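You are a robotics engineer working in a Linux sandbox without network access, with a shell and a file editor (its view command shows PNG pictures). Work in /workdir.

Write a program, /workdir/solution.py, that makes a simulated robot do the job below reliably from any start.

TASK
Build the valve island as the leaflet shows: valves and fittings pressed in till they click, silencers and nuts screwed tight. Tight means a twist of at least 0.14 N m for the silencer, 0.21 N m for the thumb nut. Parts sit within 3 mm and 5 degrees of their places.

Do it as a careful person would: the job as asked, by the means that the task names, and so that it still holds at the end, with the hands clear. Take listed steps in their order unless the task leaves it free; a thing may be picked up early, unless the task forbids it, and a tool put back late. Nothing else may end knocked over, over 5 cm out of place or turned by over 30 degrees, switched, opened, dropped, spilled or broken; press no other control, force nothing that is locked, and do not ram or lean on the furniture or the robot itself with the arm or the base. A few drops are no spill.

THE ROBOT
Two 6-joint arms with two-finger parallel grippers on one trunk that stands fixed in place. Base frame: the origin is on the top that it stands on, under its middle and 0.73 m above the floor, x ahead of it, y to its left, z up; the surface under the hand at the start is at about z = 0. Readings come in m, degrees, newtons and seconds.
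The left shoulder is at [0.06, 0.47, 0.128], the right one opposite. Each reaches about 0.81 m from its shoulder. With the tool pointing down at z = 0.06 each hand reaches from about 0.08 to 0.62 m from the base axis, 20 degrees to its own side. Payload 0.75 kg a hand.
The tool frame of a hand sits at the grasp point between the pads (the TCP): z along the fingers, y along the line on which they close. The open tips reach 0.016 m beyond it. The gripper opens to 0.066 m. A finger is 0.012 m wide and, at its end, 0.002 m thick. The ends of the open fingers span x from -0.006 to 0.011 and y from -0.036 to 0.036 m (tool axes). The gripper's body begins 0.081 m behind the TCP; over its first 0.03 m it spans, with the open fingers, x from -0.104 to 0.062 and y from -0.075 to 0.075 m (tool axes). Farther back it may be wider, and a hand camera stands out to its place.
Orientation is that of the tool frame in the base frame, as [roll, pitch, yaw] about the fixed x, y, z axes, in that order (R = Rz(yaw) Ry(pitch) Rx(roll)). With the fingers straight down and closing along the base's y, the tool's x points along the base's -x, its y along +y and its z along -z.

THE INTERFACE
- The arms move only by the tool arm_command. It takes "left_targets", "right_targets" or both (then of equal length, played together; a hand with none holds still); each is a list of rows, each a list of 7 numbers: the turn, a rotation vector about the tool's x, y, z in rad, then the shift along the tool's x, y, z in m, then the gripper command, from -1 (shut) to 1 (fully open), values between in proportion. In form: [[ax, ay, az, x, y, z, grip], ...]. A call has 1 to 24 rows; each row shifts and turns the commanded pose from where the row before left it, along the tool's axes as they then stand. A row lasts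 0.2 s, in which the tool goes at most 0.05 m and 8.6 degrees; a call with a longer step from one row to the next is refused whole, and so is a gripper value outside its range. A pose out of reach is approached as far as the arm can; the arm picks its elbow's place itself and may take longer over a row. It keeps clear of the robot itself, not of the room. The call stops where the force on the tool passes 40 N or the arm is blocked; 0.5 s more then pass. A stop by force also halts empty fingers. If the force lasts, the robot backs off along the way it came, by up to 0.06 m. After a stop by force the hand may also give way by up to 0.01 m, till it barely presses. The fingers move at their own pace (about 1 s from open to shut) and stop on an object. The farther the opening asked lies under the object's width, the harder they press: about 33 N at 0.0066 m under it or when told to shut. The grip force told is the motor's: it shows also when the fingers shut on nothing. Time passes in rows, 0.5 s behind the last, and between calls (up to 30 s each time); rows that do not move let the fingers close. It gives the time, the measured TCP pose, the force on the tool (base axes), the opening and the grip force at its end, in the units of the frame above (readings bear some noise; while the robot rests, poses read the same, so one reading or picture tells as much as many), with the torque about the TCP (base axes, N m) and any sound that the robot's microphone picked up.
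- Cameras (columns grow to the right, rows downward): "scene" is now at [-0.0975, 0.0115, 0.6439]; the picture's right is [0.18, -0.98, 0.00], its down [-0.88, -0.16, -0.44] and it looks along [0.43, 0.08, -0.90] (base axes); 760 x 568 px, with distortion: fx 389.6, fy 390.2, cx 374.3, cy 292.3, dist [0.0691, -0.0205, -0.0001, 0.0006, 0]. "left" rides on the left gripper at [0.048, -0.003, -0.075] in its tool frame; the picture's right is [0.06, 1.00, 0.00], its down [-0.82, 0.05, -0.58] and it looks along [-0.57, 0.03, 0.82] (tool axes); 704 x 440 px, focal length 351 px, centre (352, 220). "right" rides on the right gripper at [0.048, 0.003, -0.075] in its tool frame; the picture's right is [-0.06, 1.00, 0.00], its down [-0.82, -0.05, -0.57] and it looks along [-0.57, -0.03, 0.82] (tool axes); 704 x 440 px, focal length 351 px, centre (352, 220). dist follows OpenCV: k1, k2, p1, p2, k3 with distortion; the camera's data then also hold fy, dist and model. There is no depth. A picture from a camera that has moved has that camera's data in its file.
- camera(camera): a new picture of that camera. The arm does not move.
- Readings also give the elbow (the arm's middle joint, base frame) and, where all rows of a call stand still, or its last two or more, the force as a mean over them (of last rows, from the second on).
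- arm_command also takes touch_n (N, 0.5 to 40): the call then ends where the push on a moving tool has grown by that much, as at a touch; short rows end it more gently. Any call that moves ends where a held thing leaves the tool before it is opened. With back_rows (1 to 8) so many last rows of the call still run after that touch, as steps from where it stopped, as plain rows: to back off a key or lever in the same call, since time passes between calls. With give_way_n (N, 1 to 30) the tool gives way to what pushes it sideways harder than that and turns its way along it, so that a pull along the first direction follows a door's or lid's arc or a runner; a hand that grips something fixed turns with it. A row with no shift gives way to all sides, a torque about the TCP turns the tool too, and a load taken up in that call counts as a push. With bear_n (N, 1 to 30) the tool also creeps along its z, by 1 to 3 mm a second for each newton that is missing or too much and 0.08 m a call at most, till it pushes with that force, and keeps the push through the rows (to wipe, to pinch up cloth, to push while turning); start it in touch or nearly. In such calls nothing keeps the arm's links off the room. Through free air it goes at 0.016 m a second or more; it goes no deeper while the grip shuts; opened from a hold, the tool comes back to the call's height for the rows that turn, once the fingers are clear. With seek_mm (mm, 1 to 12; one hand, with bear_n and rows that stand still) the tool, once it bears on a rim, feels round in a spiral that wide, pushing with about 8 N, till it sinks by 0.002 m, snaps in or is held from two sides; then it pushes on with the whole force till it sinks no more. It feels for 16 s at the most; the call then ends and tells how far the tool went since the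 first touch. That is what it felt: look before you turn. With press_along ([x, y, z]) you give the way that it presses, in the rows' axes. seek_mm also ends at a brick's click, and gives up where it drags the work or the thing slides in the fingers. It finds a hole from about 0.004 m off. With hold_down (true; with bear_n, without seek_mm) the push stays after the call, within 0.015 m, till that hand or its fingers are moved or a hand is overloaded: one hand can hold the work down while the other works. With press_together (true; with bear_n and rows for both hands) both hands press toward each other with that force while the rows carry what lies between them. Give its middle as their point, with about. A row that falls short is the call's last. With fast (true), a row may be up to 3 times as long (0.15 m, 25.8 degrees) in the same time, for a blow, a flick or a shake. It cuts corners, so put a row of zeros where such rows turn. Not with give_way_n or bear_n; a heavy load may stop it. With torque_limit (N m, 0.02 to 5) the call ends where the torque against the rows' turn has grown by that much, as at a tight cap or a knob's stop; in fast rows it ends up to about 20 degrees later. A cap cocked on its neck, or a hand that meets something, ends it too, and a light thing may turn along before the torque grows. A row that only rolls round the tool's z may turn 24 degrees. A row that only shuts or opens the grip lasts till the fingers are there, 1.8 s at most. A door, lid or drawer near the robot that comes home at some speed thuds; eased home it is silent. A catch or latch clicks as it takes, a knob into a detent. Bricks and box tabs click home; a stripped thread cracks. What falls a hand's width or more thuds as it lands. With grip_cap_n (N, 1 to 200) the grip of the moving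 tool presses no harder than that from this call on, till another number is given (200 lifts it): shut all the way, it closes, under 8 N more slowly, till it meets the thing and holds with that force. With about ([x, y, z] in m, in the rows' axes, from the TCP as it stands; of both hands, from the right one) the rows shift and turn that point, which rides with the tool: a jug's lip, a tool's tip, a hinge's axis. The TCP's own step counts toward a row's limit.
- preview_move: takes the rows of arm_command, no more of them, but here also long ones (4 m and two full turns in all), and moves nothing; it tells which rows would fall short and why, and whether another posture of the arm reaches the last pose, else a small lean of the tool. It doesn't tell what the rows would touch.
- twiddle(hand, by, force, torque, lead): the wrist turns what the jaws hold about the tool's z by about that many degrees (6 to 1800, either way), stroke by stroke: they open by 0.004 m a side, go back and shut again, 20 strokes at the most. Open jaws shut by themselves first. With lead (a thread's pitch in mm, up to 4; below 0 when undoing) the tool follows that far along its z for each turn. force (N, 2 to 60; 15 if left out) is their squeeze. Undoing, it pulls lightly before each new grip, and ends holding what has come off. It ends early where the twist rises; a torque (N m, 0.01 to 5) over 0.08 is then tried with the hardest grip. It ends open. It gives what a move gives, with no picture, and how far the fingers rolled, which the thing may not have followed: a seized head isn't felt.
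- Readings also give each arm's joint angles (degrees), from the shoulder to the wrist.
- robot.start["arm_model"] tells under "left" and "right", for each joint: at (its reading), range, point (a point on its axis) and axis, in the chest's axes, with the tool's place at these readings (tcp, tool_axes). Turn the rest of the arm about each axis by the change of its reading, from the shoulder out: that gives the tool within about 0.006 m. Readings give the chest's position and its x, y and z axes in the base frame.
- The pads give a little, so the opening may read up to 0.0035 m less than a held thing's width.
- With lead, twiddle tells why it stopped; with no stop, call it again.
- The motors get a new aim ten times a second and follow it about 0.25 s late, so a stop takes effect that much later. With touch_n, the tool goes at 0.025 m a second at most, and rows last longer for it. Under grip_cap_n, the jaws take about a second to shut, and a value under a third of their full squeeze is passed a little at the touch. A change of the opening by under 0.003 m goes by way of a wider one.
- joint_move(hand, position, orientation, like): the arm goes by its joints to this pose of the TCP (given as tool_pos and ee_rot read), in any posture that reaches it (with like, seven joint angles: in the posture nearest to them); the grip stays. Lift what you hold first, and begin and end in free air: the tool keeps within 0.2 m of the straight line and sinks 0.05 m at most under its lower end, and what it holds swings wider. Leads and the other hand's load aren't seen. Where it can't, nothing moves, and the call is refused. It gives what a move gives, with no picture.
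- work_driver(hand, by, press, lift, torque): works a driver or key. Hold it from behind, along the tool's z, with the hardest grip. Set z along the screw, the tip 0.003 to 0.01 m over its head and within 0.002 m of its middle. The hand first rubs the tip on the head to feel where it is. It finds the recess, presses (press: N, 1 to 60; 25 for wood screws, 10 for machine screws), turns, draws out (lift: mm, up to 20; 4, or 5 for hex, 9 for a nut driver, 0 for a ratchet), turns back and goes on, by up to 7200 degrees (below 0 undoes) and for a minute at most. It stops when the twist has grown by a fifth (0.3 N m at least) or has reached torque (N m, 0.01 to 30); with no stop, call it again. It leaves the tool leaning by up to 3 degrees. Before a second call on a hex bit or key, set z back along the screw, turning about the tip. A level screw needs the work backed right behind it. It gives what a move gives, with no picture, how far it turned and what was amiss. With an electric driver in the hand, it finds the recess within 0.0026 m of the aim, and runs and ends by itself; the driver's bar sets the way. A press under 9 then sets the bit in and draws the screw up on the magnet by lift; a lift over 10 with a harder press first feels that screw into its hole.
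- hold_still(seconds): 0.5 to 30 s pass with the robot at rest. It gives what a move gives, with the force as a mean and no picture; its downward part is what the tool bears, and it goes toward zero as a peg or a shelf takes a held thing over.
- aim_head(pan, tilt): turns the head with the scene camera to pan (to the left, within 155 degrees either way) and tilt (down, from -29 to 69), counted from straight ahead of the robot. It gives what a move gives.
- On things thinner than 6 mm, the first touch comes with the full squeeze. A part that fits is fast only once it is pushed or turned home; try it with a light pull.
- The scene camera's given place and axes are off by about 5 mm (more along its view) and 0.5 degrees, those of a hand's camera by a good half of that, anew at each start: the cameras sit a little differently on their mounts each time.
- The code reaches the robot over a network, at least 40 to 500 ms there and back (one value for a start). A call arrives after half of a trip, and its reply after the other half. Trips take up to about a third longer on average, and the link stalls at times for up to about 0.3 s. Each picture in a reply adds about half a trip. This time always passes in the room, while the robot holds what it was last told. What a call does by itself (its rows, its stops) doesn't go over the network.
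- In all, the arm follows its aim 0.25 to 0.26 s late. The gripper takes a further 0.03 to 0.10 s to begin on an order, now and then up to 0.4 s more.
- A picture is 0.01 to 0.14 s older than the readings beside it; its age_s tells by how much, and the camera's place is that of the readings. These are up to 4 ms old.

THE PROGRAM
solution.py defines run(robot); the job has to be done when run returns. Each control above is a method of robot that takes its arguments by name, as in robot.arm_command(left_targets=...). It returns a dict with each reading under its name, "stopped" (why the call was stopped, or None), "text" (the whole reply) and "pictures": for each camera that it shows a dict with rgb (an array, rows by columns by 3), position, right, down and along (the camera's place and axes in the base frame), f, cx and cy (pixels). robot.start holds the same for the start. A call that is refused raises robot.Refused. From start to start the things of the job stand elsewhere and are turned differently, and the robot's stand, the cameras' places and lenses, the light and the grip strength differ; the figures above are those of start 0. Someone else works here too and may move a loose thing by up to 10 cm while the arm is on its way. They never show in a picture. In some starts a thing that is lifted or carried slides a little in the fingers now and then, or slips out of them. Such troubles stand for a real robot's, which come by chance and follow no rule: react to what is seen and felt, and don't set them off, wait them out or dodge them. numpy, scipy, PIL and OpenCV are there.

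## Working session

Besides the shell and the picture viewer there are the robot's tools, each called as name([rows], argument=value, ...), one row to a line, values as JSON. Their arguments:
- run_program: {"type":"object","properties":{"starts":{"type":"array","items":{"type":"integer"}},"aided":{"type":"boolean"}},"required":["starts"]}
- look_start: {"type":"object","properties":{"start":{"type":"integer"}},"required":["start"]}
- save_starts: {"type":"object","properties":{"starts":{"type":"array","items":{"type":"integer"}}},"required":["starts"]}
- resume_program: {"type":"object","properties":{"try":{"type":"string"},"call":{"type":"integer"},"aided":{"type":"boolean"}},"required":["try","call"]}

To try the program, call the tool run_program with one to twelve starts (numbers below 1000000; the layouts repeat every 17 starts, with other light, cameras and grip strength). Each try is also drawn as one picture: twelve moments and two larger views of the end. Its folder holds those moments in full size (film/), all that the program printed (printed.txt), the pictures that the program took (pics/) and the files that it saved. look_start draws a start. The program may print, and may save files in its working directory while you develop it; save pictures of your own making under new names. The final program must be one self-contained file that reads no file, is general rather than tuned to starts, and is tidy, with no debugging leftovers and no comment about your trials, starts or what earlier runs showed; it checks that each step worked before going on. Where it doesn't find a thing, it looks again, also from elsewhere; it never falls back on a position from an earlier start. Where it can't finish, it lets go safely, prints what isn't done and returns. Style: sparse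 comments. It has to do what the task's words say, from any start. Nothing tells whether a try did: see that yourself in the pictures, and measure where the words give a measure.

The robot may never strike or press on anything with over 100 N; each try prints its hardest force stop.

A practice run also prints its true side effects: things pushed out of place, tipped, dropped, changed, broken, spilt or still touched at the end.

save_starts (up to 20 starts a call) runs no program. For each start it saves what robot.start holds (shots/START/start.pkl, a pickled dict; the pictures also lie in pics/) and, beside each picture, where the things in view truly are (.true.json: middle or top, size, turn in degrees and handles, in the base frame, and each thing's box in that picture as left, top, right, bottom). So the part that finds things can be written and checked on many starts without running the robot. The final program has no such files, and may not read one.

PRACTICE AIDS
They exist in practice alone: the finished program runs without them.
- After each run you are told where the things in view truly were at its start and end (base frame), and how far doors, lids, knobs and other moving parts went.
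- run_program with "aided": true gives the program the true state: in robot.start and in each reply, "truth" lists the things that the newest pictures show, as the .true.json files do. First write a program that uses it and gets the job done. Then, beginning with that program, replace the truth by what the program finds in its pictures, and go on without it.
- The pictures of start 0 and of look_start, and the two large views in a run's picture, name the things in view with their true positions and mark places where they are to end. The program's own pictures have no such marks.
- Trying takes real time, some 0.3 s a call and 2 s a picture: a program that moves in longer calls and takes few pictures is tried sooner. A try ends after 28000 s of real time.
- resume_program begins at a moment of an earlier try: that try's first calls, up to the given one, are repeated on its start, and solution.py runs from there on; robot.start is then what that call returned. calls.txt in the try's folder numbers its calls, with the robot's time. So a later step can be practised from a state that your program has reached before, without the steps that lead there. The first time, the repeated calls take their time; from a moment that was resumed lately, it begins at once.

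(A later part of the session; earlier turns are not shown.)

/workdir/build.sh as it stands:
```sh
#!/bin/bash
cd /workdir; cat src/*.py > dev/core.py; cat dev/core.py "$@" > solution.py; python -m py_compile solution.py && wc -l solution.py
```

```bash
cd /workdir && ./build.sh && cat src/10_vision.py src/15_dbg.py src/20_parts.py src/30_chain.py
```

```text
1796 solution.py
from functools import lru_cache

import cv2
import numpy as np
from scipy.spatial import ConvexHull
from scipy.spatial.transform import Rotation as Rot

MM = 0.001


def rigid(R=None, p=(0, 0, 0)):
    T = np.eye(4)
    if R is not None:
        T[:3, :3] = R
    T[:3, 3] = p
    return T


def turn(axis, degrees):
    return Rot.from_euler(axis, degrees, degrees=True).as_matrix()


def inv(T):
    return rigid(T[:3, :3].T, -T[:3, :3].T @ T[:3, 3])


def apply(T, pts):
    return np.asarray(pts, float) @ T[:3, :3].T + T[:3, 3]


def rotvec(R):
    return Rot.from_matrix(R).as_rotvec()


def twist(x):
    return rigid(Rot.from_rotvec(x[:3]).as_matrix(), x[3:])


def untwist(T):
    return np.r_[rotvec(T[:3, :3]), T[:3, 3]]


def unit(v):
    return v / np.maximum(np.linalg.norm(v, axis=-1, keepdims=True), 1e-12)


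class View:
    def __init__(self, pic):
        self.rgb = np.ascontiguousarray(pic['rgb'])
        self.h, self.w = self.rgb.shape[:2]
        self.f = np.array([pic['f'], pic.get('fy', pic['f'])])
        self.c = np.array([pic['cx'], pic['cy']]) - 0.5
        if pic.get('dist') is not None:
            K = np.array([[self.f[0], 0, self.c[0]], [0, self.f[1], self.c[1]], [0, 0, 1]])
            uv = cv2.initUndistortRectifyMap(K, np.array(pic['dist'], float), None, K, (self.w, self.h), cv2.CV_32FC2)[0]
            self.rgb = self.sample(uv, self.rgb)
        axes = np.column_stack([pic['right'], pic['down'], pic['along']])
        self.read = rigid(Rot.from_matrix(axes).as_matrix(), pic['position'])
        self.img = cv2.GaussianBlur(self.rgb.astype(np.float32), (0, 0), 0.7)

    def project(self, pts):
        return pts[..., :2] / np.maximum(pts[..., 2:], 1e-3) * self.f + self.c

    def ray(self, uv):
        xy = (np.asarray(uv, float) - self.c) / self.f
        return np.concatenate([xy, np.ones_like(xy[..., :1])], -1)

    def ground(self, eye, uv, z=0.0):
        ray = self.ray(uv) @ eye[:3, :3].T
        return eye[:3, 3] + ray * (z - eye[2, 3]) / np.minimum(ray[..., 2:], -0.05)

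    def sample(self, uv, img=None):
        uv = uv.astype(np.float32)
        return cv2.remap(self.img if img is None else img, uv[..., 0], uv[..., 1], cv2.INTER_LINEAR, borderMode=cv2.BORDER_REPLICATE)


def block(x0, x1, y0, y1, z0, z1):
    return np.array([(x, y, z) for x in (x0, x1) for y in (y0, y1) for z in (z0, z1)]) * MM


def lathe(profile, x=0, y=0, sides=36):
    a = np.arange(sides) * 2 * np.pi / sides
    return np.vstack([np.c_[x + r * np.cos(a), y + r * np.sin(a), np.full(sides, z)] for r, z in profile]) * MM


class Shape:
    """Convex solids (colour, vertices) and holes (x, y, z, radius) that open upward."""

    def __init__(self, solids, holes=(), step=1.2 * MM):
        self.colours = [c for c, _ in solids] + ['hole']
        self.corners = [v for _, v in solids]
        self.holes = holes
        self.points = np.vstack(self.corners)
        self.planes = []
        rows = []
        for k, verts in enumerate(self.corners):
            hull = ConvexHull(verts)
            self.planes.append(np.unique(hull.equations.round(7), axis=0))
            for i, tri in enumerate(hull.simplices):
                for m, j in enumerate(hull.neighbors[i]):
                    n1, n2 = hull.equations[i, :3], hull.equations[j, :3]
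                    if j < i or n1 @ n2 > 0.9999:
                        continue
                    a, b = verts[np.delete(tri, m)]
                    length = np.linalg.norm(b - a)
                    n = max(1, round(length / step))
                    for s in (np.arange(n) + 0.5) / n:
                        rows.append(np.r_[a + s * (b - a), (b - a) / length, n1, n2, k, min(1, length / step)])
        for x, y, z, r in holes:
            for a in np.arange(20) * np.pi / 10:
                p = np.array([x + r * np.cos(a), y + r * np.sin(a), z]) * MM
                rows.append(np.r_[p, -np.sin(a), np.cos(a), 0, 0, 0, 1, -np.cos(a), -np.sin(a), 0, len(solids), 1])
        rows = np.array(rows)
        self.p, self.t, self.n1, self.n2 = (rows[:, i:i + 3] for i in (0, 3, 6, 9))
        self.solid, self.weight = rows[:, 12].astype(int), rows[:, 13]
        self.crease = (self.n1 * self.n2).sum(1) < 0.6

    def hides(self, eye, pts, margin=-0.15 * MM):
        hidden = np.zeros(len(pts), bool)
        for planes in self.planes:
            a = planes[:, :3] @ eye + planes[:, 3] - margin
            b = pts @ planes[:, :3].T + planes[:, 3] - margin
            s = a / np.where(np.abs(a - b) < 1e-12, 1e-12, a - b)
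            enter = np.where((a > 0) & (b <= 0), s, 0).max(1)
            leave = np.where((a <= 0) & (b > 0), s, 1).min(1)
            hidden |= (enter < leave) & ~((a > 0) & (b > 0)).any(1)
        return hidden

    def edges(self, T):
        eye = inv(T)[:3, 3]
        ray = unit(eye - self.p)
        f1, f2 = (ray * self.n1).sum(1) > 0, (ray * self.n2).sum(1) > 0
        hole = self.solid == len(self.corners)
        idx = np.flatnonzero(np.where(hole, f1, (f1 != f2) | (f1 & self.crease)))
        idx = idx[~self.hides(eye, self.p[idx])]
        return idx, (f1 != f2)[idx] | hole[idx]

    def draw(self, view, T, canvas, values=None, origin=(0, 0)):
        clouds = [apply(T, v) for v in self.corners]
        for k in np.argsort([-np.linalg.norm(c.mean(0)) for c in clouds]):
            if clouds[k][:, 2].min() > 0.005:
                uv = np.clip(view.project(clouds[k]) - origin, -4000, 4000)
                poly = cv2.convexHull(np.round(uv * 8).astype(np.int32))
                cv2.fillConvexPoly(canvas, poly, 1 if values is None else int(values[k]), shift=3)
        return canvas


def outline(view, shape, T, blocked=None):
    idx, rim = shape.edges(T)
    cam = apply(T, shape.p[idx])
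    uv = view.project(cam)
    along = view.project(apply(T, shape.p[idx] + 1e-4 * shape.t[idx])) - uv
    size = np.linalg.norm(along, axis=1) / 1e-4 * cam[:, 2] / view.f[0]
    normal = unit(along[:, ::-1] * [1, -1])
    hole = shape.solid[idx] == len(shape.corners)
    outward = np.where(hole[:, None], -shape.n2[idx], shape.n1[idx] + shape.n2[idx])
    side = view.project(apply(T, shape.p[idx] + 1e-4 * outward)) - uv
    normal *= np.where((side * normal).sum(1) < 0, -1, 1)[:, None]
    ok = (cam[:, 2] > 0.02) & (uv > 3).all(1) & (uv < [view.w - 4, view.h - 4]).all(1)
    if blocked is not None:
        ij = np.clip(np.round(uv).astype(int), 0, [view.w - 1, view.h - 1])
        ok &= blocked[ij[:, 1], ij[:, 0]] == 0
    weight = shape.weight[idx] * np.minimum(size, 1) * np.where(rim, 1, 0.5)
    return idx[ok], uv[ok], normal[ok], weight[ok]


def candidates(view, shape, idx, uv, normal, reach, blocked):
    s = np.arange(-reach - 3, reach + 3.01, 0.5)
    pts = uv[:, None] + s[None, :, None] * normal[:, None]
    tangent = normal[:, None, ::-1] * [1, -1]
    prof = sum(view.sample(pts + k * tangent) for k in (-1, 0, 1)) / 3
    diff = prof[:, 2:] - prof[:, :-2]
    g = np.linalg.norm(diff, axis=2) / np.sqrt(3)
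    hole = shape.solid[idx] == len(shape.corners)
    g[hole] = np.maximum(diff[hole].mean(2), 0)
    mid, lo, hi = g[:, 1:-1], g[:, :-2], g[:, 2:]
    peak = (mid > lo) & (mid >= hi)
    offset = s[2:-2] + 0.25 * (lo - hi) / np.minimum(lo - 2 * mid + hi, -1e-6) * peak
    strength = peak * mid ** 2 / (mid ** 2 + 7.0 ** 2)
    if blocked is not None:
        strength *= view.sample(pts[:, 2:-2], blocked) == 0
    return offset, strength


def fit(view, shape, T, prior, blocked=None, reach=(8, 4, 2)):
    """Refines T (shape in camera). prior: (pose, 6x6 information in the shape's axes)."""
    T0, info = prior
    H = info
    for r in reach:
        idx, uv, normal, weight = outline(view, shape, T, blocked)
        if len(idx) < 12:
            return T, 0.0, info
        offset, strength = candidates(view, shape, idx, uv, normal, r, blocked)
        p = shape.p[idx]
        for sigma in np.geomspace(r / 2, max(r / 5, 0.5), 4):
            cam = apply(T, p)
            now = ((view.project(cam) - uv) * normal).sum(1)
            like = strength * np.exp(-0.5 * ((offset - now[:, None]) / sigma) ** 2)
            total = like.sum(1)
            error = (like * offset).sum(1) / np.maximum(total, 1e-9) - now
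            w = weight * total / (total + 0.15) / (sigma + 1) ** 2
            nf = normal * view.f / cam[:, 2:]
            d = np.c_[nf, -(nf * cam[:, :2]).sum(1) / cam[:, 2]] @ T[:3, :3]
            J = np.c_[np.cross(p, d), d]
            H = J.T @ (J * w[:, None]) + info
            T = T @ twist(np.linalg.solve(H, J.T @ (w * error) - info @ untwist(inv(T0) @ T)))
    near = strength * np.exp(-0.5 * ((offset - now[:, None]) / 0.9) ** 2)
    return T, float(near.max(1) @ weight / weight.sum()), H


def shifted(view, T, uv_from, uv_to, spin=0.0, scale=1.0):
    a, b = unit(view.ray(uv_from)), unit(view.ray(uv_to))
    R = Rot.from_rotvec(np.cross(a, b)).as_matrix() @ Rot.from_rotvec(a * np.radians(spin)).as_matrix()
    T = rigid(R) @ T
    T[:3, 3] += b * np.linalg.norm(T[:3, 3]) * (scale - 1)
    return T


def edge_maps(view, blocked):
    """How clearly an edge runs in each of eight directions, at half size."""
    gx, gy = (cv2.Sobel(view.img, cv2.CV_32F, *d) / 8 for d in ((1, 0), (0, 1)))
    xx, xy, yy = (gx * gx).mean(2), (gx * gy).mean(2), (gy * gy).mean(2)
    maps = []
    for a in np.arange(8, dtype=np.float32) * np.float32(np.pi / 8):
        g2 = xx * np.cos(a) ** 2 + xy * np.sin(2 * a) + yy * np.sin(a) ** 2
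        m = g2 / (4 * (xx + yy) - 3 * g2 + 36)
        if blocked is not None:
            m[blocked > 0] = 0.2
        maps.append(cv2.resize(cv2.GaussianBlur(m, (0, 0), 1.5), None, fx=0.5, fy=0.5, interpolation=cv2.INTER_AREA))
    return np.array(maps)


def slide(view, shape, poses, radius, blocked):
    """Slides each pose's outline over the picture; gives (pose, middle, shift) where it meets most edges, best first."""
    n = int(radius / 2)
    maps = np.pad(edge_maps(view, blocked), ((0, 0), (n + 1, n + 1), (n + 1, n + 1)), constant_values=0.12)
    found = []
    for T in poses:
        idx, uv, normal, weight = outline(view, shape, T)
        if len(idx) < 12:
            continue
        pick = slice(None, None, max(1, len(idx) // 400))
        bins = np.round(np.arctan2(normal[:, 1], normal[:, 0]) * 8 / np.pi).astype(int) % 8
        score = np.zeros((2 * n + 1, 2 * n + 1), np.float32)
        for (u, v), b, w in zip(np.round(uv[pick] / 2 - 0.25).astype(int) + 1, bins[pick], weight[pick]):
            score += w * maps[b, v:v + 2 * n + 1, u:u + 2 * n + 1]
        score /= max(weight[pick].sum(), 1e-6)
        for v, u in np.argwhere((score == cv2.dilate(score, np.ones((7, 7)))) & (score > 0.8 * score.max())):
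            found.append((score[v, u], T, uv.mean(0), 2.0 * np.array([u - n, v - n])))
    return [f[1:] for f in sorted(found, key=lambda f: -f[0])]


def search(view, shape, T, radius, blocked=None, spins=(0,), scales=(1,), keep=3):
    uv = outline(view, shape, T)[1]
    if len(uv) < 12:
        return []
    poses = [shifted(view, T, uv.mean(0), uv.mean(0), spin, scale) for spin in spins for scale in scales]
    return [shifted(view, T1, mid, mid + shift) for T1, mid, shift in slide(view, shape, poses, radius, blocked)[:keep]]


def masked(view, eye, solids):
    mask = np.zeros((view.h, view.w), np.uint8)
    for solid in solids:
        cam = apply(inv(eye), solid)
        if cam[:, 2].max() > 0.01:
            cv2.fillConvexPoly(mask, cv2.convexHull(np.clip(view.project(cam), -4000, 4000).astype(np.int32)), 1)
    return mask
import os, time, pickle, traceback  # dbg
np.set_printoptions(precision=2, suppress=True, linewidth=200)  # dbg
DEBUG, COUNT, STARTED = [], [0], time.time()  # dbg
def log(*a):  # dbg
    with open('out.txt', 'a') as f: print(*a, file=f)  # dbg
def fmt(T): x = untwist(T); return ' '.join('%.1f' % v for v in np.r_[np.degrees(x[:3]), x[3:] * 1e3])  # dbg
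def dump(view, items, blocked=None, tag=''):  # dbg
    im = cv2.resize(np.ascontiguousarray(view.rgb[..., ::-1]), None, fx=2, fy=2, interpolation=cv2.INTER_CUBIC)  # dbg
    for s, T in items:  # dbg
        for u, v in outline(view, s, T, blocked)[1]: cv2.circle(im, (int(u * 2 + 1), int(v * 2 + 1)), 1, (255, 0, 255), -1)  # dbg
    COUNT[0] += 1; cv2.imwrite('d%03d_%s.jpg' % (COUNT[0], tag.replace(' ', '')), im, [1, 80]); return '#%d' % COUNT[0]  # dbg


def slab(x, y, z0, z1):
    return np.vstack([lathe([(4, z0), (4, z1)], i * (x - 4), j * (y - 4), 12) for i in (-1, 1) for j in (-1, 1)])


def valve(colour):
    return Shape([(colour, block(-10.8, 10.8, -30, 30, 11, 36.8)), ('black', block(-10.7, 10.7, -30, -8.6, 36.8, 58.8)),
                  ('brass', lathe([(4.7, 0), (4.7, 11)], 0, -14.3, 16)), ('brass', lathe([(3, 0), (3, 11)], 0, 15.7, 16))])


def fingers(gap):
    tip = [(8.73, 0, 16), (-3.25, 0, 16), (6.73, 1.65, 16), (-3.25, 1.65, 16)]
    root = [(-16.2, 3.6, -20), (13.9, 17.8, -20), (13.9, 3.6, -20), (-16.2, 17.8, -20)]
    return [(np.array(tip + root) * MM + [0, gap / 2, 0]) * [1, side, 1] for side in (-1, 1)]


STATIONS = {'kick': -48, 'lift': -16, 'belt': 16, 'tape': 48}
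SHAPES = {
    'manifold': Shape([('metal', slab(132, 50, 4.5, 24))]
                      + [('metal', lathe([(7.9, 24), (7.9, 49.8)], x, 30, 20)) for x in (-88, 88)]
                      + [('metal', lathe([(3.8, 49.8), (3.8, 75), (2.8, 76)], x, 30, 16)) for x in (-88, 88)],
                      [(x, y, 24, r) for x in STATIONS.values() for y, r in ((30, 4.3), (0, 5.8), (-36, 5.8))]
                      + [(x, -26, 24, 5.9) for x in (-112, 112)], 3 * MM),
    'kick': valve('blue'), 'lift': valve('green'), 'belt': valve('yellow'), 'tape': valve('red'),
    'fitting': Shape([('brass', lathe([(4.8, 0), (4.8, 11)])), ('metal', lathe([(7.5, 11), (7.5, 25.7), (6.3, 27.2)])),
                      ('blue', lathe([(6.6, 27.2), (6.6, 31)]))], [(0, 0, 31, 2.8)]),
    'silencer': Shape([('brass', lathe([(4.3, 0), (4.3, 9.3)])), ('black', lathe([(12.8, 9.3), (12.8, 19.7)])),
                       ('bronze', lathe([(12, 19.7), (12, 45), (9, 51)]))]),
    'rail': Shape([('navy', slab(100, 11, 0, 5.4)), ('navy', block(-44.7, 44.7, -5.6, 5.6, 5.4, 29.5))],
                  [(x, 0, 5.4, 4.8) for x in (-88, 88)], 2 * MM),
    'nut': Shape([('brass', lathe([(8.7, 0), (8.7, 15)])), ('black', lathe([(13.8, 15), (13.8, 27)]))], [(0, 0, 27, 4.5)]),
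    'long rack': Shape([('black', slab(100, 38, 0, 20))], step=3 * MM),
    'wide rack': Shape([('black', slab(88, 44, 0, 20))], step=3 * MM),
}
LEAN = np.radians(28)
ROUND = ('fitting', 'silencer', 'nut')
# The ways a part can lie, upright first: turns about its x and y.
RESTS = {'fitting': [(0, 0), (0, 90), (0, 180)], 'silencer': [(0, 0), (0, 92), (0, 180)], 'nut': [(0, 0), (0, 71), (0, 90), (0, 180)],
         'rail': [(0, 0), (103, 0), (180, 0)], 'long rack': [(0, 0)], 'wide rack': [(0, 0)],
         **dict.fromkeys(STATIONS, [(0, 0), (0, 90), (0, -90), (90, 0), (-90, 0), (-44, 0), (45, 0), (-150, 0)])}


def resting(kind, rest, yaw, xy=(0, 0)):
    R = turn('xyz', [*rest, yaw])
    return rigid(R, [*xy, -(SHAPES[kind].points @ R[2]).min()])


# The leaflet's steps: each part with its seat on the manifold (mm).
STEPS = ([(name, (x, 14.2, 13)) for name, x in STATIONS.items()] + [('fitting', (x, -36, 13)) for x in STATIONS.values()]
         + [('silencer', (x, -26, 15)) for x in (-112, 112)] + [('rail', (0, 30, 50))] + [('nut', (x, 30, 55.5)) for x in (-88, 88)])


class Chain:
    """Waist, shoulder, elbow and a ball wrist; the left arm's rolls count the other way."""
    USED = [0, 1, 3, 4, 5, 6]

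    def __init__(self, model, chest):
        pt = np.array(model['point'])[self.USED]
        self.sign = np.array([1, 0, 0, 1, 0, 1]) * (np.sign(model['axis'][0][2]) - 1) + 1
        self.base = pt[1] + chest
        self.upper, self.fore = np.linalg.norm(pt[2] - pt[1]), np.linalg.norm(pt[4] - pt[2])
        self.hand = np.linalg.norm(np.array(model['tcp']) - pt[4])
        q = self.angles(model['at'])
        up = pt[2] - pt[1]
        self.bend = np.arctan2(up[0] * np.cos(q[0]) + up[1] * np.sin(q[0]), up[2]) - q[1]

    def angles(self, reading):
        return np.radians(np.array(reading)[self.USED]) * self.sign

    def frames(self, q):
        def rz(a):
            return np.array([[np.cos(a), -np.sin(a), 0], [np.sin(a), np.cos(a), 0], [0, 0, 1]])

        def ry(a):
            return np.array([[np.cos(a), 0, np.sin(a)], [0, 1, 0], [-np.sin(a), 0, np.cos(a)]])

        R1 = rz(q[0])
        elbow = self.base + R1 @ ry(q[1] + self.bend)[:, 2] * self.upper
        R3 = R1 @ ry(q[1] + q[2])
        wrist = elbow + R3[:, 2] * self.fore
        R4 = R3 @ rz(q[3])
        R = R4 @ ry(q[4]) @ rz(q[5])
        axes = np.array([R1[:, 2], R1[:, 1], R1[:, 1], R3[:, 2], R4[:, 1], R[:, 2]])
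        return rigid(R, wrist + R[:, 2] * self.hand), np.array([self.base] * 2 + [elbow] + [wrist] * 3), axes

    def forward(self, q):
        return self.frames(q)[0]

    def jacobian(self, q):
        T, points, axes = self.frames(q)
        return np.vstack([axes.T, np.cross(axes, T[:3, 3] - points).T])

    def inverse(self, T):
        w = T[:3, 3] - T[:3, 2] * self.hand - self.base
        d = np.linalg.norm(w)
        c = (d * d - self.upper ** 2 - self.fore ** 2) / (2 * self.upper * self.fore)
        if abs(c) > 1:
            return None
        knee = np.arccos(c)
        lean = np.arctan2(np.hypot(w[0], w[1]), w[2]) - np.arctan2(self.fore * np.sin(knee), self.upper + self.fore * c)
        q = np.array([np.arctan2(w[1], w[0]), lean - self.bend, knee + self.bend, 0, 0, 0])
        R = self.forward(q)[:3, :3].T @ T[:3, :3]
        q[3:] = np.arctan2(R[1, 2], R[0, 2]), np.arccos(np.clip(R[2, 2], -1, 1)), np.arctan2(R[2, 1], -R[2, 0])
        return q

    def refine(self, T, q):
        for _ in range(3):
            now = self.forward(q)
            miss = np.r_[rotvec(T[:3, :3] @ now[:3, :3].T), T[:3, 3] - now[:3, 3]]
            J = self.jacobian(q) * np.array([0.2] * 3 + [1] * 3)[:, None]
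            q = q + np.linalg.solve(J.T @ J + 1e-6 * np.eye(6), J.T @ (miss * ([0.2] * 3 + [1] * 3)))
        return q
```

```bash
cd /workdir && cat src/35_arm.py src/40_world.py
```

```text
class Setback(Exception):
    """A step didn't work out: look again and plan anew."""


def about(pivot, R):
    return rigid(R, pivot - R @ pivot)


def pointing(p, yaw=0.0, pitch=0.0):
    """Tool pose with the fingers down; a positive pitch lowers the camera's side."""
    return rigid(turn('z', yaw) @ turn('y', 180 - pitch), p)


def moved(T, d):
    return rigid(T[:3, :3], T[:3, 3] + d)


def raised(T, dz):
    return moved(T, [0, 0, dz])


def between(A, B, s):
    spin = rotvec(A[:3, :3].T @ B[:3, :3])
    return rigid(A[:3, :3] @ Rot.from_rotvec(spin * s).as_matrix(), A[:3, 3] + (B - A)[:3, 3] * s)


def eased(n):
    s = np.arange(1, n + 1) / n
    return (s + s * s * (3 - 2 * s)) / 2


class Arm:
    """Works in true poses: what the motors read, corrected by a learnt offset and sag of each joint."""
    STICK = np.radians([0.27, 0.55, 0.5, 0.13, 0.15, 0.22])
    STIFF = np.array([109, 255, 215, 49, 68, 50])
    DOUBT = np.radians([2] * 6 + [1.5, 2, 3])
    LOW, HIGH = np.array([-125, -95, 40, -150, 22, -165]), np.array([125, 67, 149, 150, 120, 165])

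    def __init__(self, robot, side):
        self.robot, self.side = robot, side
        self.chain = Chain(robot.start['arm_model'][side], np.array(robot.start['chest position']))
        self.error = np.zeros(9)
        self.grip = 1.0
        self.heard = ''
        self.note(robot.start)
        self.aim, self.looked = self.q.copy(), self.q
        self.load = self.G = self.taken = self.grasp = None
        self.drag = [0.07]
        self.mount = inv(self.chain.forward(self.q)) @ View(robot.start['pictures'][side]).read
        self.lens = self.mount

    def note(self, reply):
        self.reply = reply
        R = Rot.from_euler('xyz', reply[self.side + '_ee_rot'], degrees=True).as_matrix()
        self.q = self.chain.refine(rigid(R, reply[self.side + '_tool_pos']), self.chain.angles(reply[self.side + '_joint angles']))
        self.gap = reply[self.side + '_finger_gap']
        self.force = np.array(reply[self.side + '_wrist_force'])  # dbg
        self.heard += reply['text'].lower()
        return reply

    def slack(self, q, error=None):
        e = self.error if error is None else error
        T, points, axes = self.chain.frames(q)
        lever = T[:3, 3] - points
        load = lever[:, 0] * axes[:, 1] - lever[:, 1] * axes[:, 0]
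        return e[:6] + load * np.array([0, e[6], e[7], e[8], e[8], 0])

    def pose(self, error=None):
        return self.chain.forward(self.q + self.slack(self.q, error))

    def eye(self, error=None):
        return self.pose(error) @ self.lens

    def actual(self):
        """The grasp as it now is; G is the held part's pose in the tool's frame."""
        return Grasp(self.load.kind, inv(self.G), self.grasp.point, self.grasp.width)

    def bulk(self, T):
        tips = np.vstack(fingers(self.gap))
        return apply(T, np.vstack([tips, apply(self.G, self.load.shape.p[::15])]) if self.load else tips)

    def lowest(self, T):
        return self.bulk(T)[:, 2].min()

    def solve(self, T):
        q = self.chain.inverse(T)
        return None if q is None else q - self.slack(q - self.error[:6])

    def margin(self, T):
        """How many degrees the joints have to spare at this pose."""
        q = self.solve(T)
        return -99 if q is None else min((np.degrees(q) - self.LOW).min(), (self.HIGH - np.degrees(q)).min())

    def leaned(self, T, pivot):
        """The pose, leant about the pivot as far as it takes to reach it."""
        out = T[:3, 3] - self.chain.base
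        axis = unit(np.cross(out, [0, 0, 1])) * np.sign(np.hypot(*out[:2]) - 0.35)
        for angle in np.radians(np.arange(0, 50, 1.5)):
            leant = about(pivot, Rot.from_rotvec(axis * angle).as_matrix()) @ T
            q = self.solve(leant)
            if q is not None and self.LOW[2] - 2 < np.degrees(q[2]) < self.HIGH[2] + 1:
                return leant
        raise Setback('a pose is out of reach')

    def play(self, aims, **options):
        rows, last = [], self.aim
        q0 = self.q.copy()  # dbg
        for q in aims:
            step = untwist(inv(self.chain.forward(last)) @ self.chain.forward(q))
            most = 0.41 if np.array_equal(q[:5], last[:5]) else 0.14
            n = int(max(np.linalg.norm(step[:3]) / most, np.linalg.norm(step[3:]) / 0.047)) + 1
            poses = [self.chain.forward(p) for p in np.linspace(last, q, n + 1)]
            rows += [[*untwist(inv(a) @ b), self.grip] for a, b in zip(poses, poses[1:])]
            last = q
        for part in np.array_split(rows, (len(rows) + 23) // 24):
            try:
                self.note(self.robot.arm_command(**{self.side + '_targets': part.tolist()}, **options))
            except self.robot.Refused as why:
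                raise Setback(f'a move was refused: {why}')
            with open('calls.pkl', 'ab') as f: pickle.dump((self.side, q0, self.aim.copy(), np.array(aims), self.q.copy(), self.force, self.reply[self.side + '_torque'], self.reply['stopped'], len(rows), self.grip, traceback.extract_stack()[-2].name), f)  # dbg
            if self.reply['stopped']:
                log('STOP', self.reply['stopped'])  # dbg
                self.aim = self.q.copy()
                return False
        self.aim = np.array(last)
        return True

    def track(self, path, **options):
        """Follows joint angles, each aim led by the joint's friction."""
        lead, last, aims = self.aim - self.q, self.q, []
        driven = np.zeros(6, bool)
        for q in path:
            going = np.abs(q - last) > 3e-4
            lead = np.where(going, np.sign(q - last) * self.STICK, lead)
            last = np.where(going, q, last)
            driven |= going
            aims.append(last + lead)
        done = self.play(aims, **options)
        if done:
            self.aim = self.q + np.where(driven, lead, np.clip(self.aim - self.q, -self.STICK, self.STICK))
        return done

    def nudge(self, T, gain=0.7):
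        miss = self.joints([T])[0] - self.q
        going = np.abs(miss) > np.radians([0.035, 0.06, 0.06, 0.07, 0.07, 0.15])
        lead = np.where(going, np.sign(miss) * self.STICK, self.aim - self.q)
        start = self.q + np.where(going, 0.6 * lead + 0.4 * (self.aim - self.q), lead)
        end = self.q + lead + gain * miss * going
        if self.play([start + s * (end - start) for s in np.linspace(0, 1, 5)]):
            self.aim = self.q + np.clip(self.aim - self.q, -1.1 * self.STICK, 1.1 * self.STICK)

    def settle(self, T, within=0.5 * MM, tries=6):
        for _ in range(tries):
            now = self.pose()
            miss, spin = T[:3, 3] - now[:3, 3], np.linalg.norm(rotvec(now[:3, :3].T @ T[:3, :3]))
            if np.linalg.norm(miss[:2]) < within and abs(miss[2]) < 3 * within and spin < 16 * within:
                return True
            self.nudge(T)
        return False

    def follow(self, path, step=0.028, **options):
        path = np.vstack([self.q, path])
        poses = [self.chain.forward(q) for q in path]
        moves = np.array([untwist(inv(a) @ b) for a, b in zip(poses, poses[1:])])
        rows = np.r_[0, np.cumsum(np.maximum(np.linalg.norm(moves[:, :3], axis=1) / 0.1, np.linalg.norm(moves[:, 3:], axis=1) / step) + 1e-9)]
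        at = eased(int(rows[-1]) + 3) * rows[-1]
        return self.track(np.array([np.interp(at, rows, joint) for joint in path.T]).T, **options)

    def joints(self, poses):
        path = [self.solve(T) for T in poses]
        if any(q is None for q in path):
            raise Setback('a pose is out of reach')
        path = np.unwrap(np.vstack([self.q, path]), axis=0)[1:]
        if (np.abs(path) > np.radians(174.5)).any():
            raise Setback('the wrist is at its stop')
        return path

    def through(self, poses, step=0.02):
        if not self.follow(self.joints(poses), step):
            raise Setback('the arm was stopped: ' + self.reply['stopped'])

    def line(self, T, step=0.02):
        self.through([between(self.pose(), T, s) for s in np.linspace(0.2, 1, 5)], step)

    def relax(self):
        self.play([self.aim + s * (self.q - self.aim) for s in (0.4, 0.8, 1)])

    def touch_down(self, most):
        """Sinks till the tool stays behind its aim."""
        self.line(raised(self.pose(), -4 * MM), 0.002)
        T, lead = self.pose(), self.aim - self.joints([self.pose()])[0]
        for depth in np.arange(2 * MM, most, 2 * MM):
            if not self.play([self.joints([raised(T, -depth)])[0] + lead] * 2) or self.pose()[2, 3] - T[2, 3] + depth > 3.5 * MM:
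                break
            log('  sink %.1f %.1f' % (depth / MM, (self.pose()[2, 3] - T[2, 3] + depth) / MM), self.force)  # dbg

    def wind(self, pivot, degrees, lead=0.0):
        """Turns the hand clockwise about the upright through the pivot, sinking by the lead in each turn."""
        T = self.pose()
        if T[2, 2] < -0.999 and np.linalg.norm((pivot - T[:3, 3])[:2]) < 3 * MM:
            steps = np.linspace(0, np.radians(degrees), int(abs(degrees) / 23) + 2)[1:]
            done = self.track([self.q + [0, 0, 0, 0, 0, a] for a in steps])
        else:
            steps = np.linspace(0, degrees, int(abs(degrees) / 7) + 2)[1:]
            done = self.track(self.joints([raised(about(pivot, turn('z', -a)) @ T, -lead * a / 360) for a in steps]))
        if not done:
            raise Setback('the arm was stopped: ' + self.reply['stopped'])

    def twist(self):
        """The torque against turning clockwise, the wrist's friction included."""
        return self.reply[self.side + '_torque'][2]

    def push(self, force, goal=None, sway=0.0):
        """Bears down with this force, in line with the goal, and may feel round in a spiral meanwhile."""
        q = self.q if goal is None else self.joints([raised(goal, (self.pose() - goal)[2, 3])])[0]
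        J = self.chain.jacobian(q)
        torque = -force * J[5]
        end = q + torque / self.STIFF + self.STICK * np.tanh(torque / 0.3)
        aims = list(self.aim + eased(6)[:, None] * (end - self.aim))
        if sway:
            s = np.linspace(0, 1, 22)[:, None]
            ring = sway * np.sin(np.pi * s) * np.hstack([np.cos(13 * s), np.sin(13 * s)]) @ np.linalg.pinv(J)[:, 3:5].T
            aims += [*(q + ring + torque / self.STIFF + self.STICK * np.tanh(np.gradient(ring, axis=0) / 3e-4)), end, end]
        return self.play(aims)

    def jaws(self, gap, **options):
        self.grip = np.clip(gap / 0.033 - 1, -1, 1)
        self.play([self.aim], **options)

    def look(self):
        reply = self.robot.camera(camera=self.side)
        self.heard += reply['text'].lower()
        view = View(reply['pictures'][self.side])
        self.q = self.chain.refine(view.read @ inv(self.mount), self.q)
        return view

    def shade(self, view):
        g = self.gap / 2 / MM
        knuckles = [block(-24, 15, s * (g + 7), s * (g + 75), -55, -25) for s in (-1, 1)]
        blades = [np.vstack([f, 1.6 * f[4:] - 0.6 * f[[1, 2, 0, 3]]]) for f in fingers(self.gap)]
        return cv2.dilate(masked(view, self.lens, knuckles + blades), np.ones((7, 7)))

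    def find_fingers(self, view):
        """The fingertips in the picture tell where the camera sits on the hand."""
        shape = Shape([('black', f) for f in fingers(self.gap)])
        shape.weight *= (shape.p[:, 2] > -18 * MM) * np.where(shape.p[:, 2] > 15.9 * MM, 4, 1)
        shape.crease[:] = False
        T0 = inv(self.mount)
        prior = T0, np.diag([1 / 0.004 ** 2] * 3 + [1 / 0.004 ** 2] * 3)
        starts = search(view, shape, T0, 50, scales=(0.93, 0.965, 1, 1.035, 1.07), keep=5)
        T, score, _ = max((fit(view, shape, T, prior) for T in starts), key=lambda found: found[1])
        if score > 0.5:
            self.lens = inv(T)
        return score


class Head:
    DOUBT = np.array([0.01] * 3 + [0.005, 0.005, 0.008])

    def __init__(self, robot):
        self.robot, self.error = robot, np.zeros(6)
        robot.aim_head(pan=0, tilt=62)

    def look(self):
        view = View(self.robot.camera(camera='scene')['pictures']['scene'])
        self.read = view.read
        return view

    def eye(self, error=None):
        return self.read @ twist(self.error if error is None else error)


class Thing:
    """Its trust is 0 if it was seen from the head, 1 if from a hand, and 2 while that hand has stayed by it."""

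    def __init__(self, kind, T):
        self.kind, self.T, self.shape = kind, T, SHAPES[kind]
        self.slot = self.seat = None
        self.trust = self.tries = self.turned = self.forced = 0

    def middle(self):
        return apply(self.T, (self.shape.points.min(0) + self.shape.points.max(0)) / 2)

    def same(self, other):
        return self.kind == other.kind and np.linalg.norm((self.middle() - other.middle())[:2]) < 0.022

    def solids(self):
        return [apply(self.T, v) for v in self.shape.corners]


def slid(T, d):
    return rigid(turn('z', np.degrees(d[2])) @ T[:3, :3], T[:3, 3] + [d[0], d[1], 0])


def joined(parts):
    solids = [(c, apply(T, v)) for shape, T in parts for c, v in zip(shape.colours, shape.corners)]
    holes = [(*(apply(T, np.array(h[:3]) * MM) / MM), h[3]) for shape, T in parts for h in shape.holes]
    return Shape(solids, holes, 2 * MM)


class Tracker:
    """One Kalman filter over the cameras' errors and the places of things on the table."""
    FLOOR = np.diag([0.004] * 3 + [0.6 * MM] * 3) ** 2

    def __init__(self):
        self.P = np.zeros((0, 0))
        self.members = []

    def add(self, member, doubt):
        if member not in self.members:
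            member.slot = len(self.P) + np.arange(len(doubt))
            self.P = np.pad(self.P, (0, len(doubt)))
            self.members.append(member)
        self.P[member.slot, :] = self.P[:, member.slot] = 0
        self.loosen(member, doubt)

    def loosen(self, member, doubt):
        self.P[member.slot, member.slot] += np.square(doubt)

    def expect(self, camera, thing, d):
        return inv(camera.eye(camera.error + d[:-3])) @ slid(thing.T, d[-3:])

    def slope(self, camera, thing, d):
        T = self.expect(camera, thing, d)
        return T, np.array([untwist(inv(T) @ self.expect(camera, thing, d + e)) for e in 1e-4 * np.eye(len(d))]).T / 1e-4

    def prior(self, camera, thing):
        idx = np.r_[camera.slot, thing.slot]
        T, J = self.slope(camera, thing, np.zeros(len(idx)))
        return T, np.linalg.inv(J @ self.P[np.ix_(idx, idx)] @ J.T + self.FLOOR)

    def update(self, camera, thing, T, H):
        idx = np.r_[camera.slot, thing.slot]
        gained = H - self.prior(camera, thing)[1]
        step = np.zeros(len(self.P))
        for _ in range(3):
            now, J = self.slope(camera, thing, step[idx])
            PJ = self.P[:, idx] @ J.T
            info = np.linalg.inv(J @ PJ[idx] + self.FLOOR)
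            step = PJ @ info @ (untwist(inv(now) @ T) + J @ step[idx])
        self.P = self.P - PJ @ (info - info @ np.linalg.inv(info + gained) @ info) @ PJ.T
        self.P = (self.P + self.P.T) / 2
        for member in self.members:
            if isinstance(member, Thing):
                member.T = slid(member.T, step[member.slot])
            else:
                member.error = member.error + step[member.slot]


def locate(view, shape, prior, blocked):
    """The best fit within what the prior allows: pose, score and information."""
    T0, info = prior
    spread = np.sqrt(np.linalg.eigvalsh(np.linalg.inv(info)[3:, 3:])[-1])
    distance = np.linalg.norm(apply(T0, shape.points.mean(0)))
    radius = np.clip(3 * spread / distance * view.f[0], 8, 130)
    spin = np.degrees(np.sqrt(np.linalg.inv(info)[2, 2])) if np.ptp(shape.points[:, :2], axis=0).max() > 0.04 else 0
    spins = np.arange(-min(spin // 1.2, 4), min(spin // 1.2, 4) + 1) * 2.5
    scales = (0.92, 0.96, 1, 1.04, 1.08) if radius > 40 else (1,)
    best = T0, 0.0, info
    for T in [T0] + search(view, shape, T0, radius, blocked, spins, scales, 5 if radius > 20 else 2):
        T, score, H = fit(view, shape, T, prior, blocked, (6, 3, 2))
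        miss = untwist(inv(T0) @ T)
        score -= 0.004 * miss @ info @ miss
        if score > best[1]:
            best = T, score, H
    return best


def in_jaws(view, shape, last, first, lens, blocked):
    """Fits a held part, which may have slid or swivelled between the pads since it was first taken."""
    pads = np.array([0, 0, 0.01])

    def prior(T, doubt):
        G = lens @ T
        A = np.kron(np.eye(2), G[:3, :3].T)
        A[3:, :3] = np.cross(apply(inv(G), pads), G[:3, :3]).T
        return T, np.linalg.inv(A @ np.diag(np.square(doubt)) @ A.T)

    def evidence(found):
        miss = untwist(inv(first) @ found[0])
        shown = min(outline(view, shape, found[0], blocked)[3].sum() / size, 1.1)
        return (found[1] - 0.3) * shown - 0.012 * miss @ wide[1] @ miss + 0.04 * (found is steady)

    size = max(outline(view, shape, first, blocked)[3].sum(), 10)
    steady, kept = (fit(view, shape, T, prior(T, [0.012, 0.03, 0.012, 1.5 * MM, 0.6 * MM, 1.5 * MM]), blocked, (5, 3, 2)) for T in (last, first))
    poses = [inv(lens) @ rigid(None, [0, 0, dz * MM]) @ about(pads, turn('y', a)) @ lens @ first for a in range(-20, 21, 4) for dz in (-4, 0, 4, 8, 12)]
    wide = prior(first, [0.015, 0.15, 0.015, 4 * MM, 0.7 * MM, 7 * MM])
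    slipped = [fit(view, shape, shifted(view, P, mid, mid + shift), wide, blocked, (4, 3, 2)) for P, mid, shift in slide(view, shape, poses, 22, blocked)[:6]]
    return max([steady, kept] + slipped, key=evidence)[:2]
```

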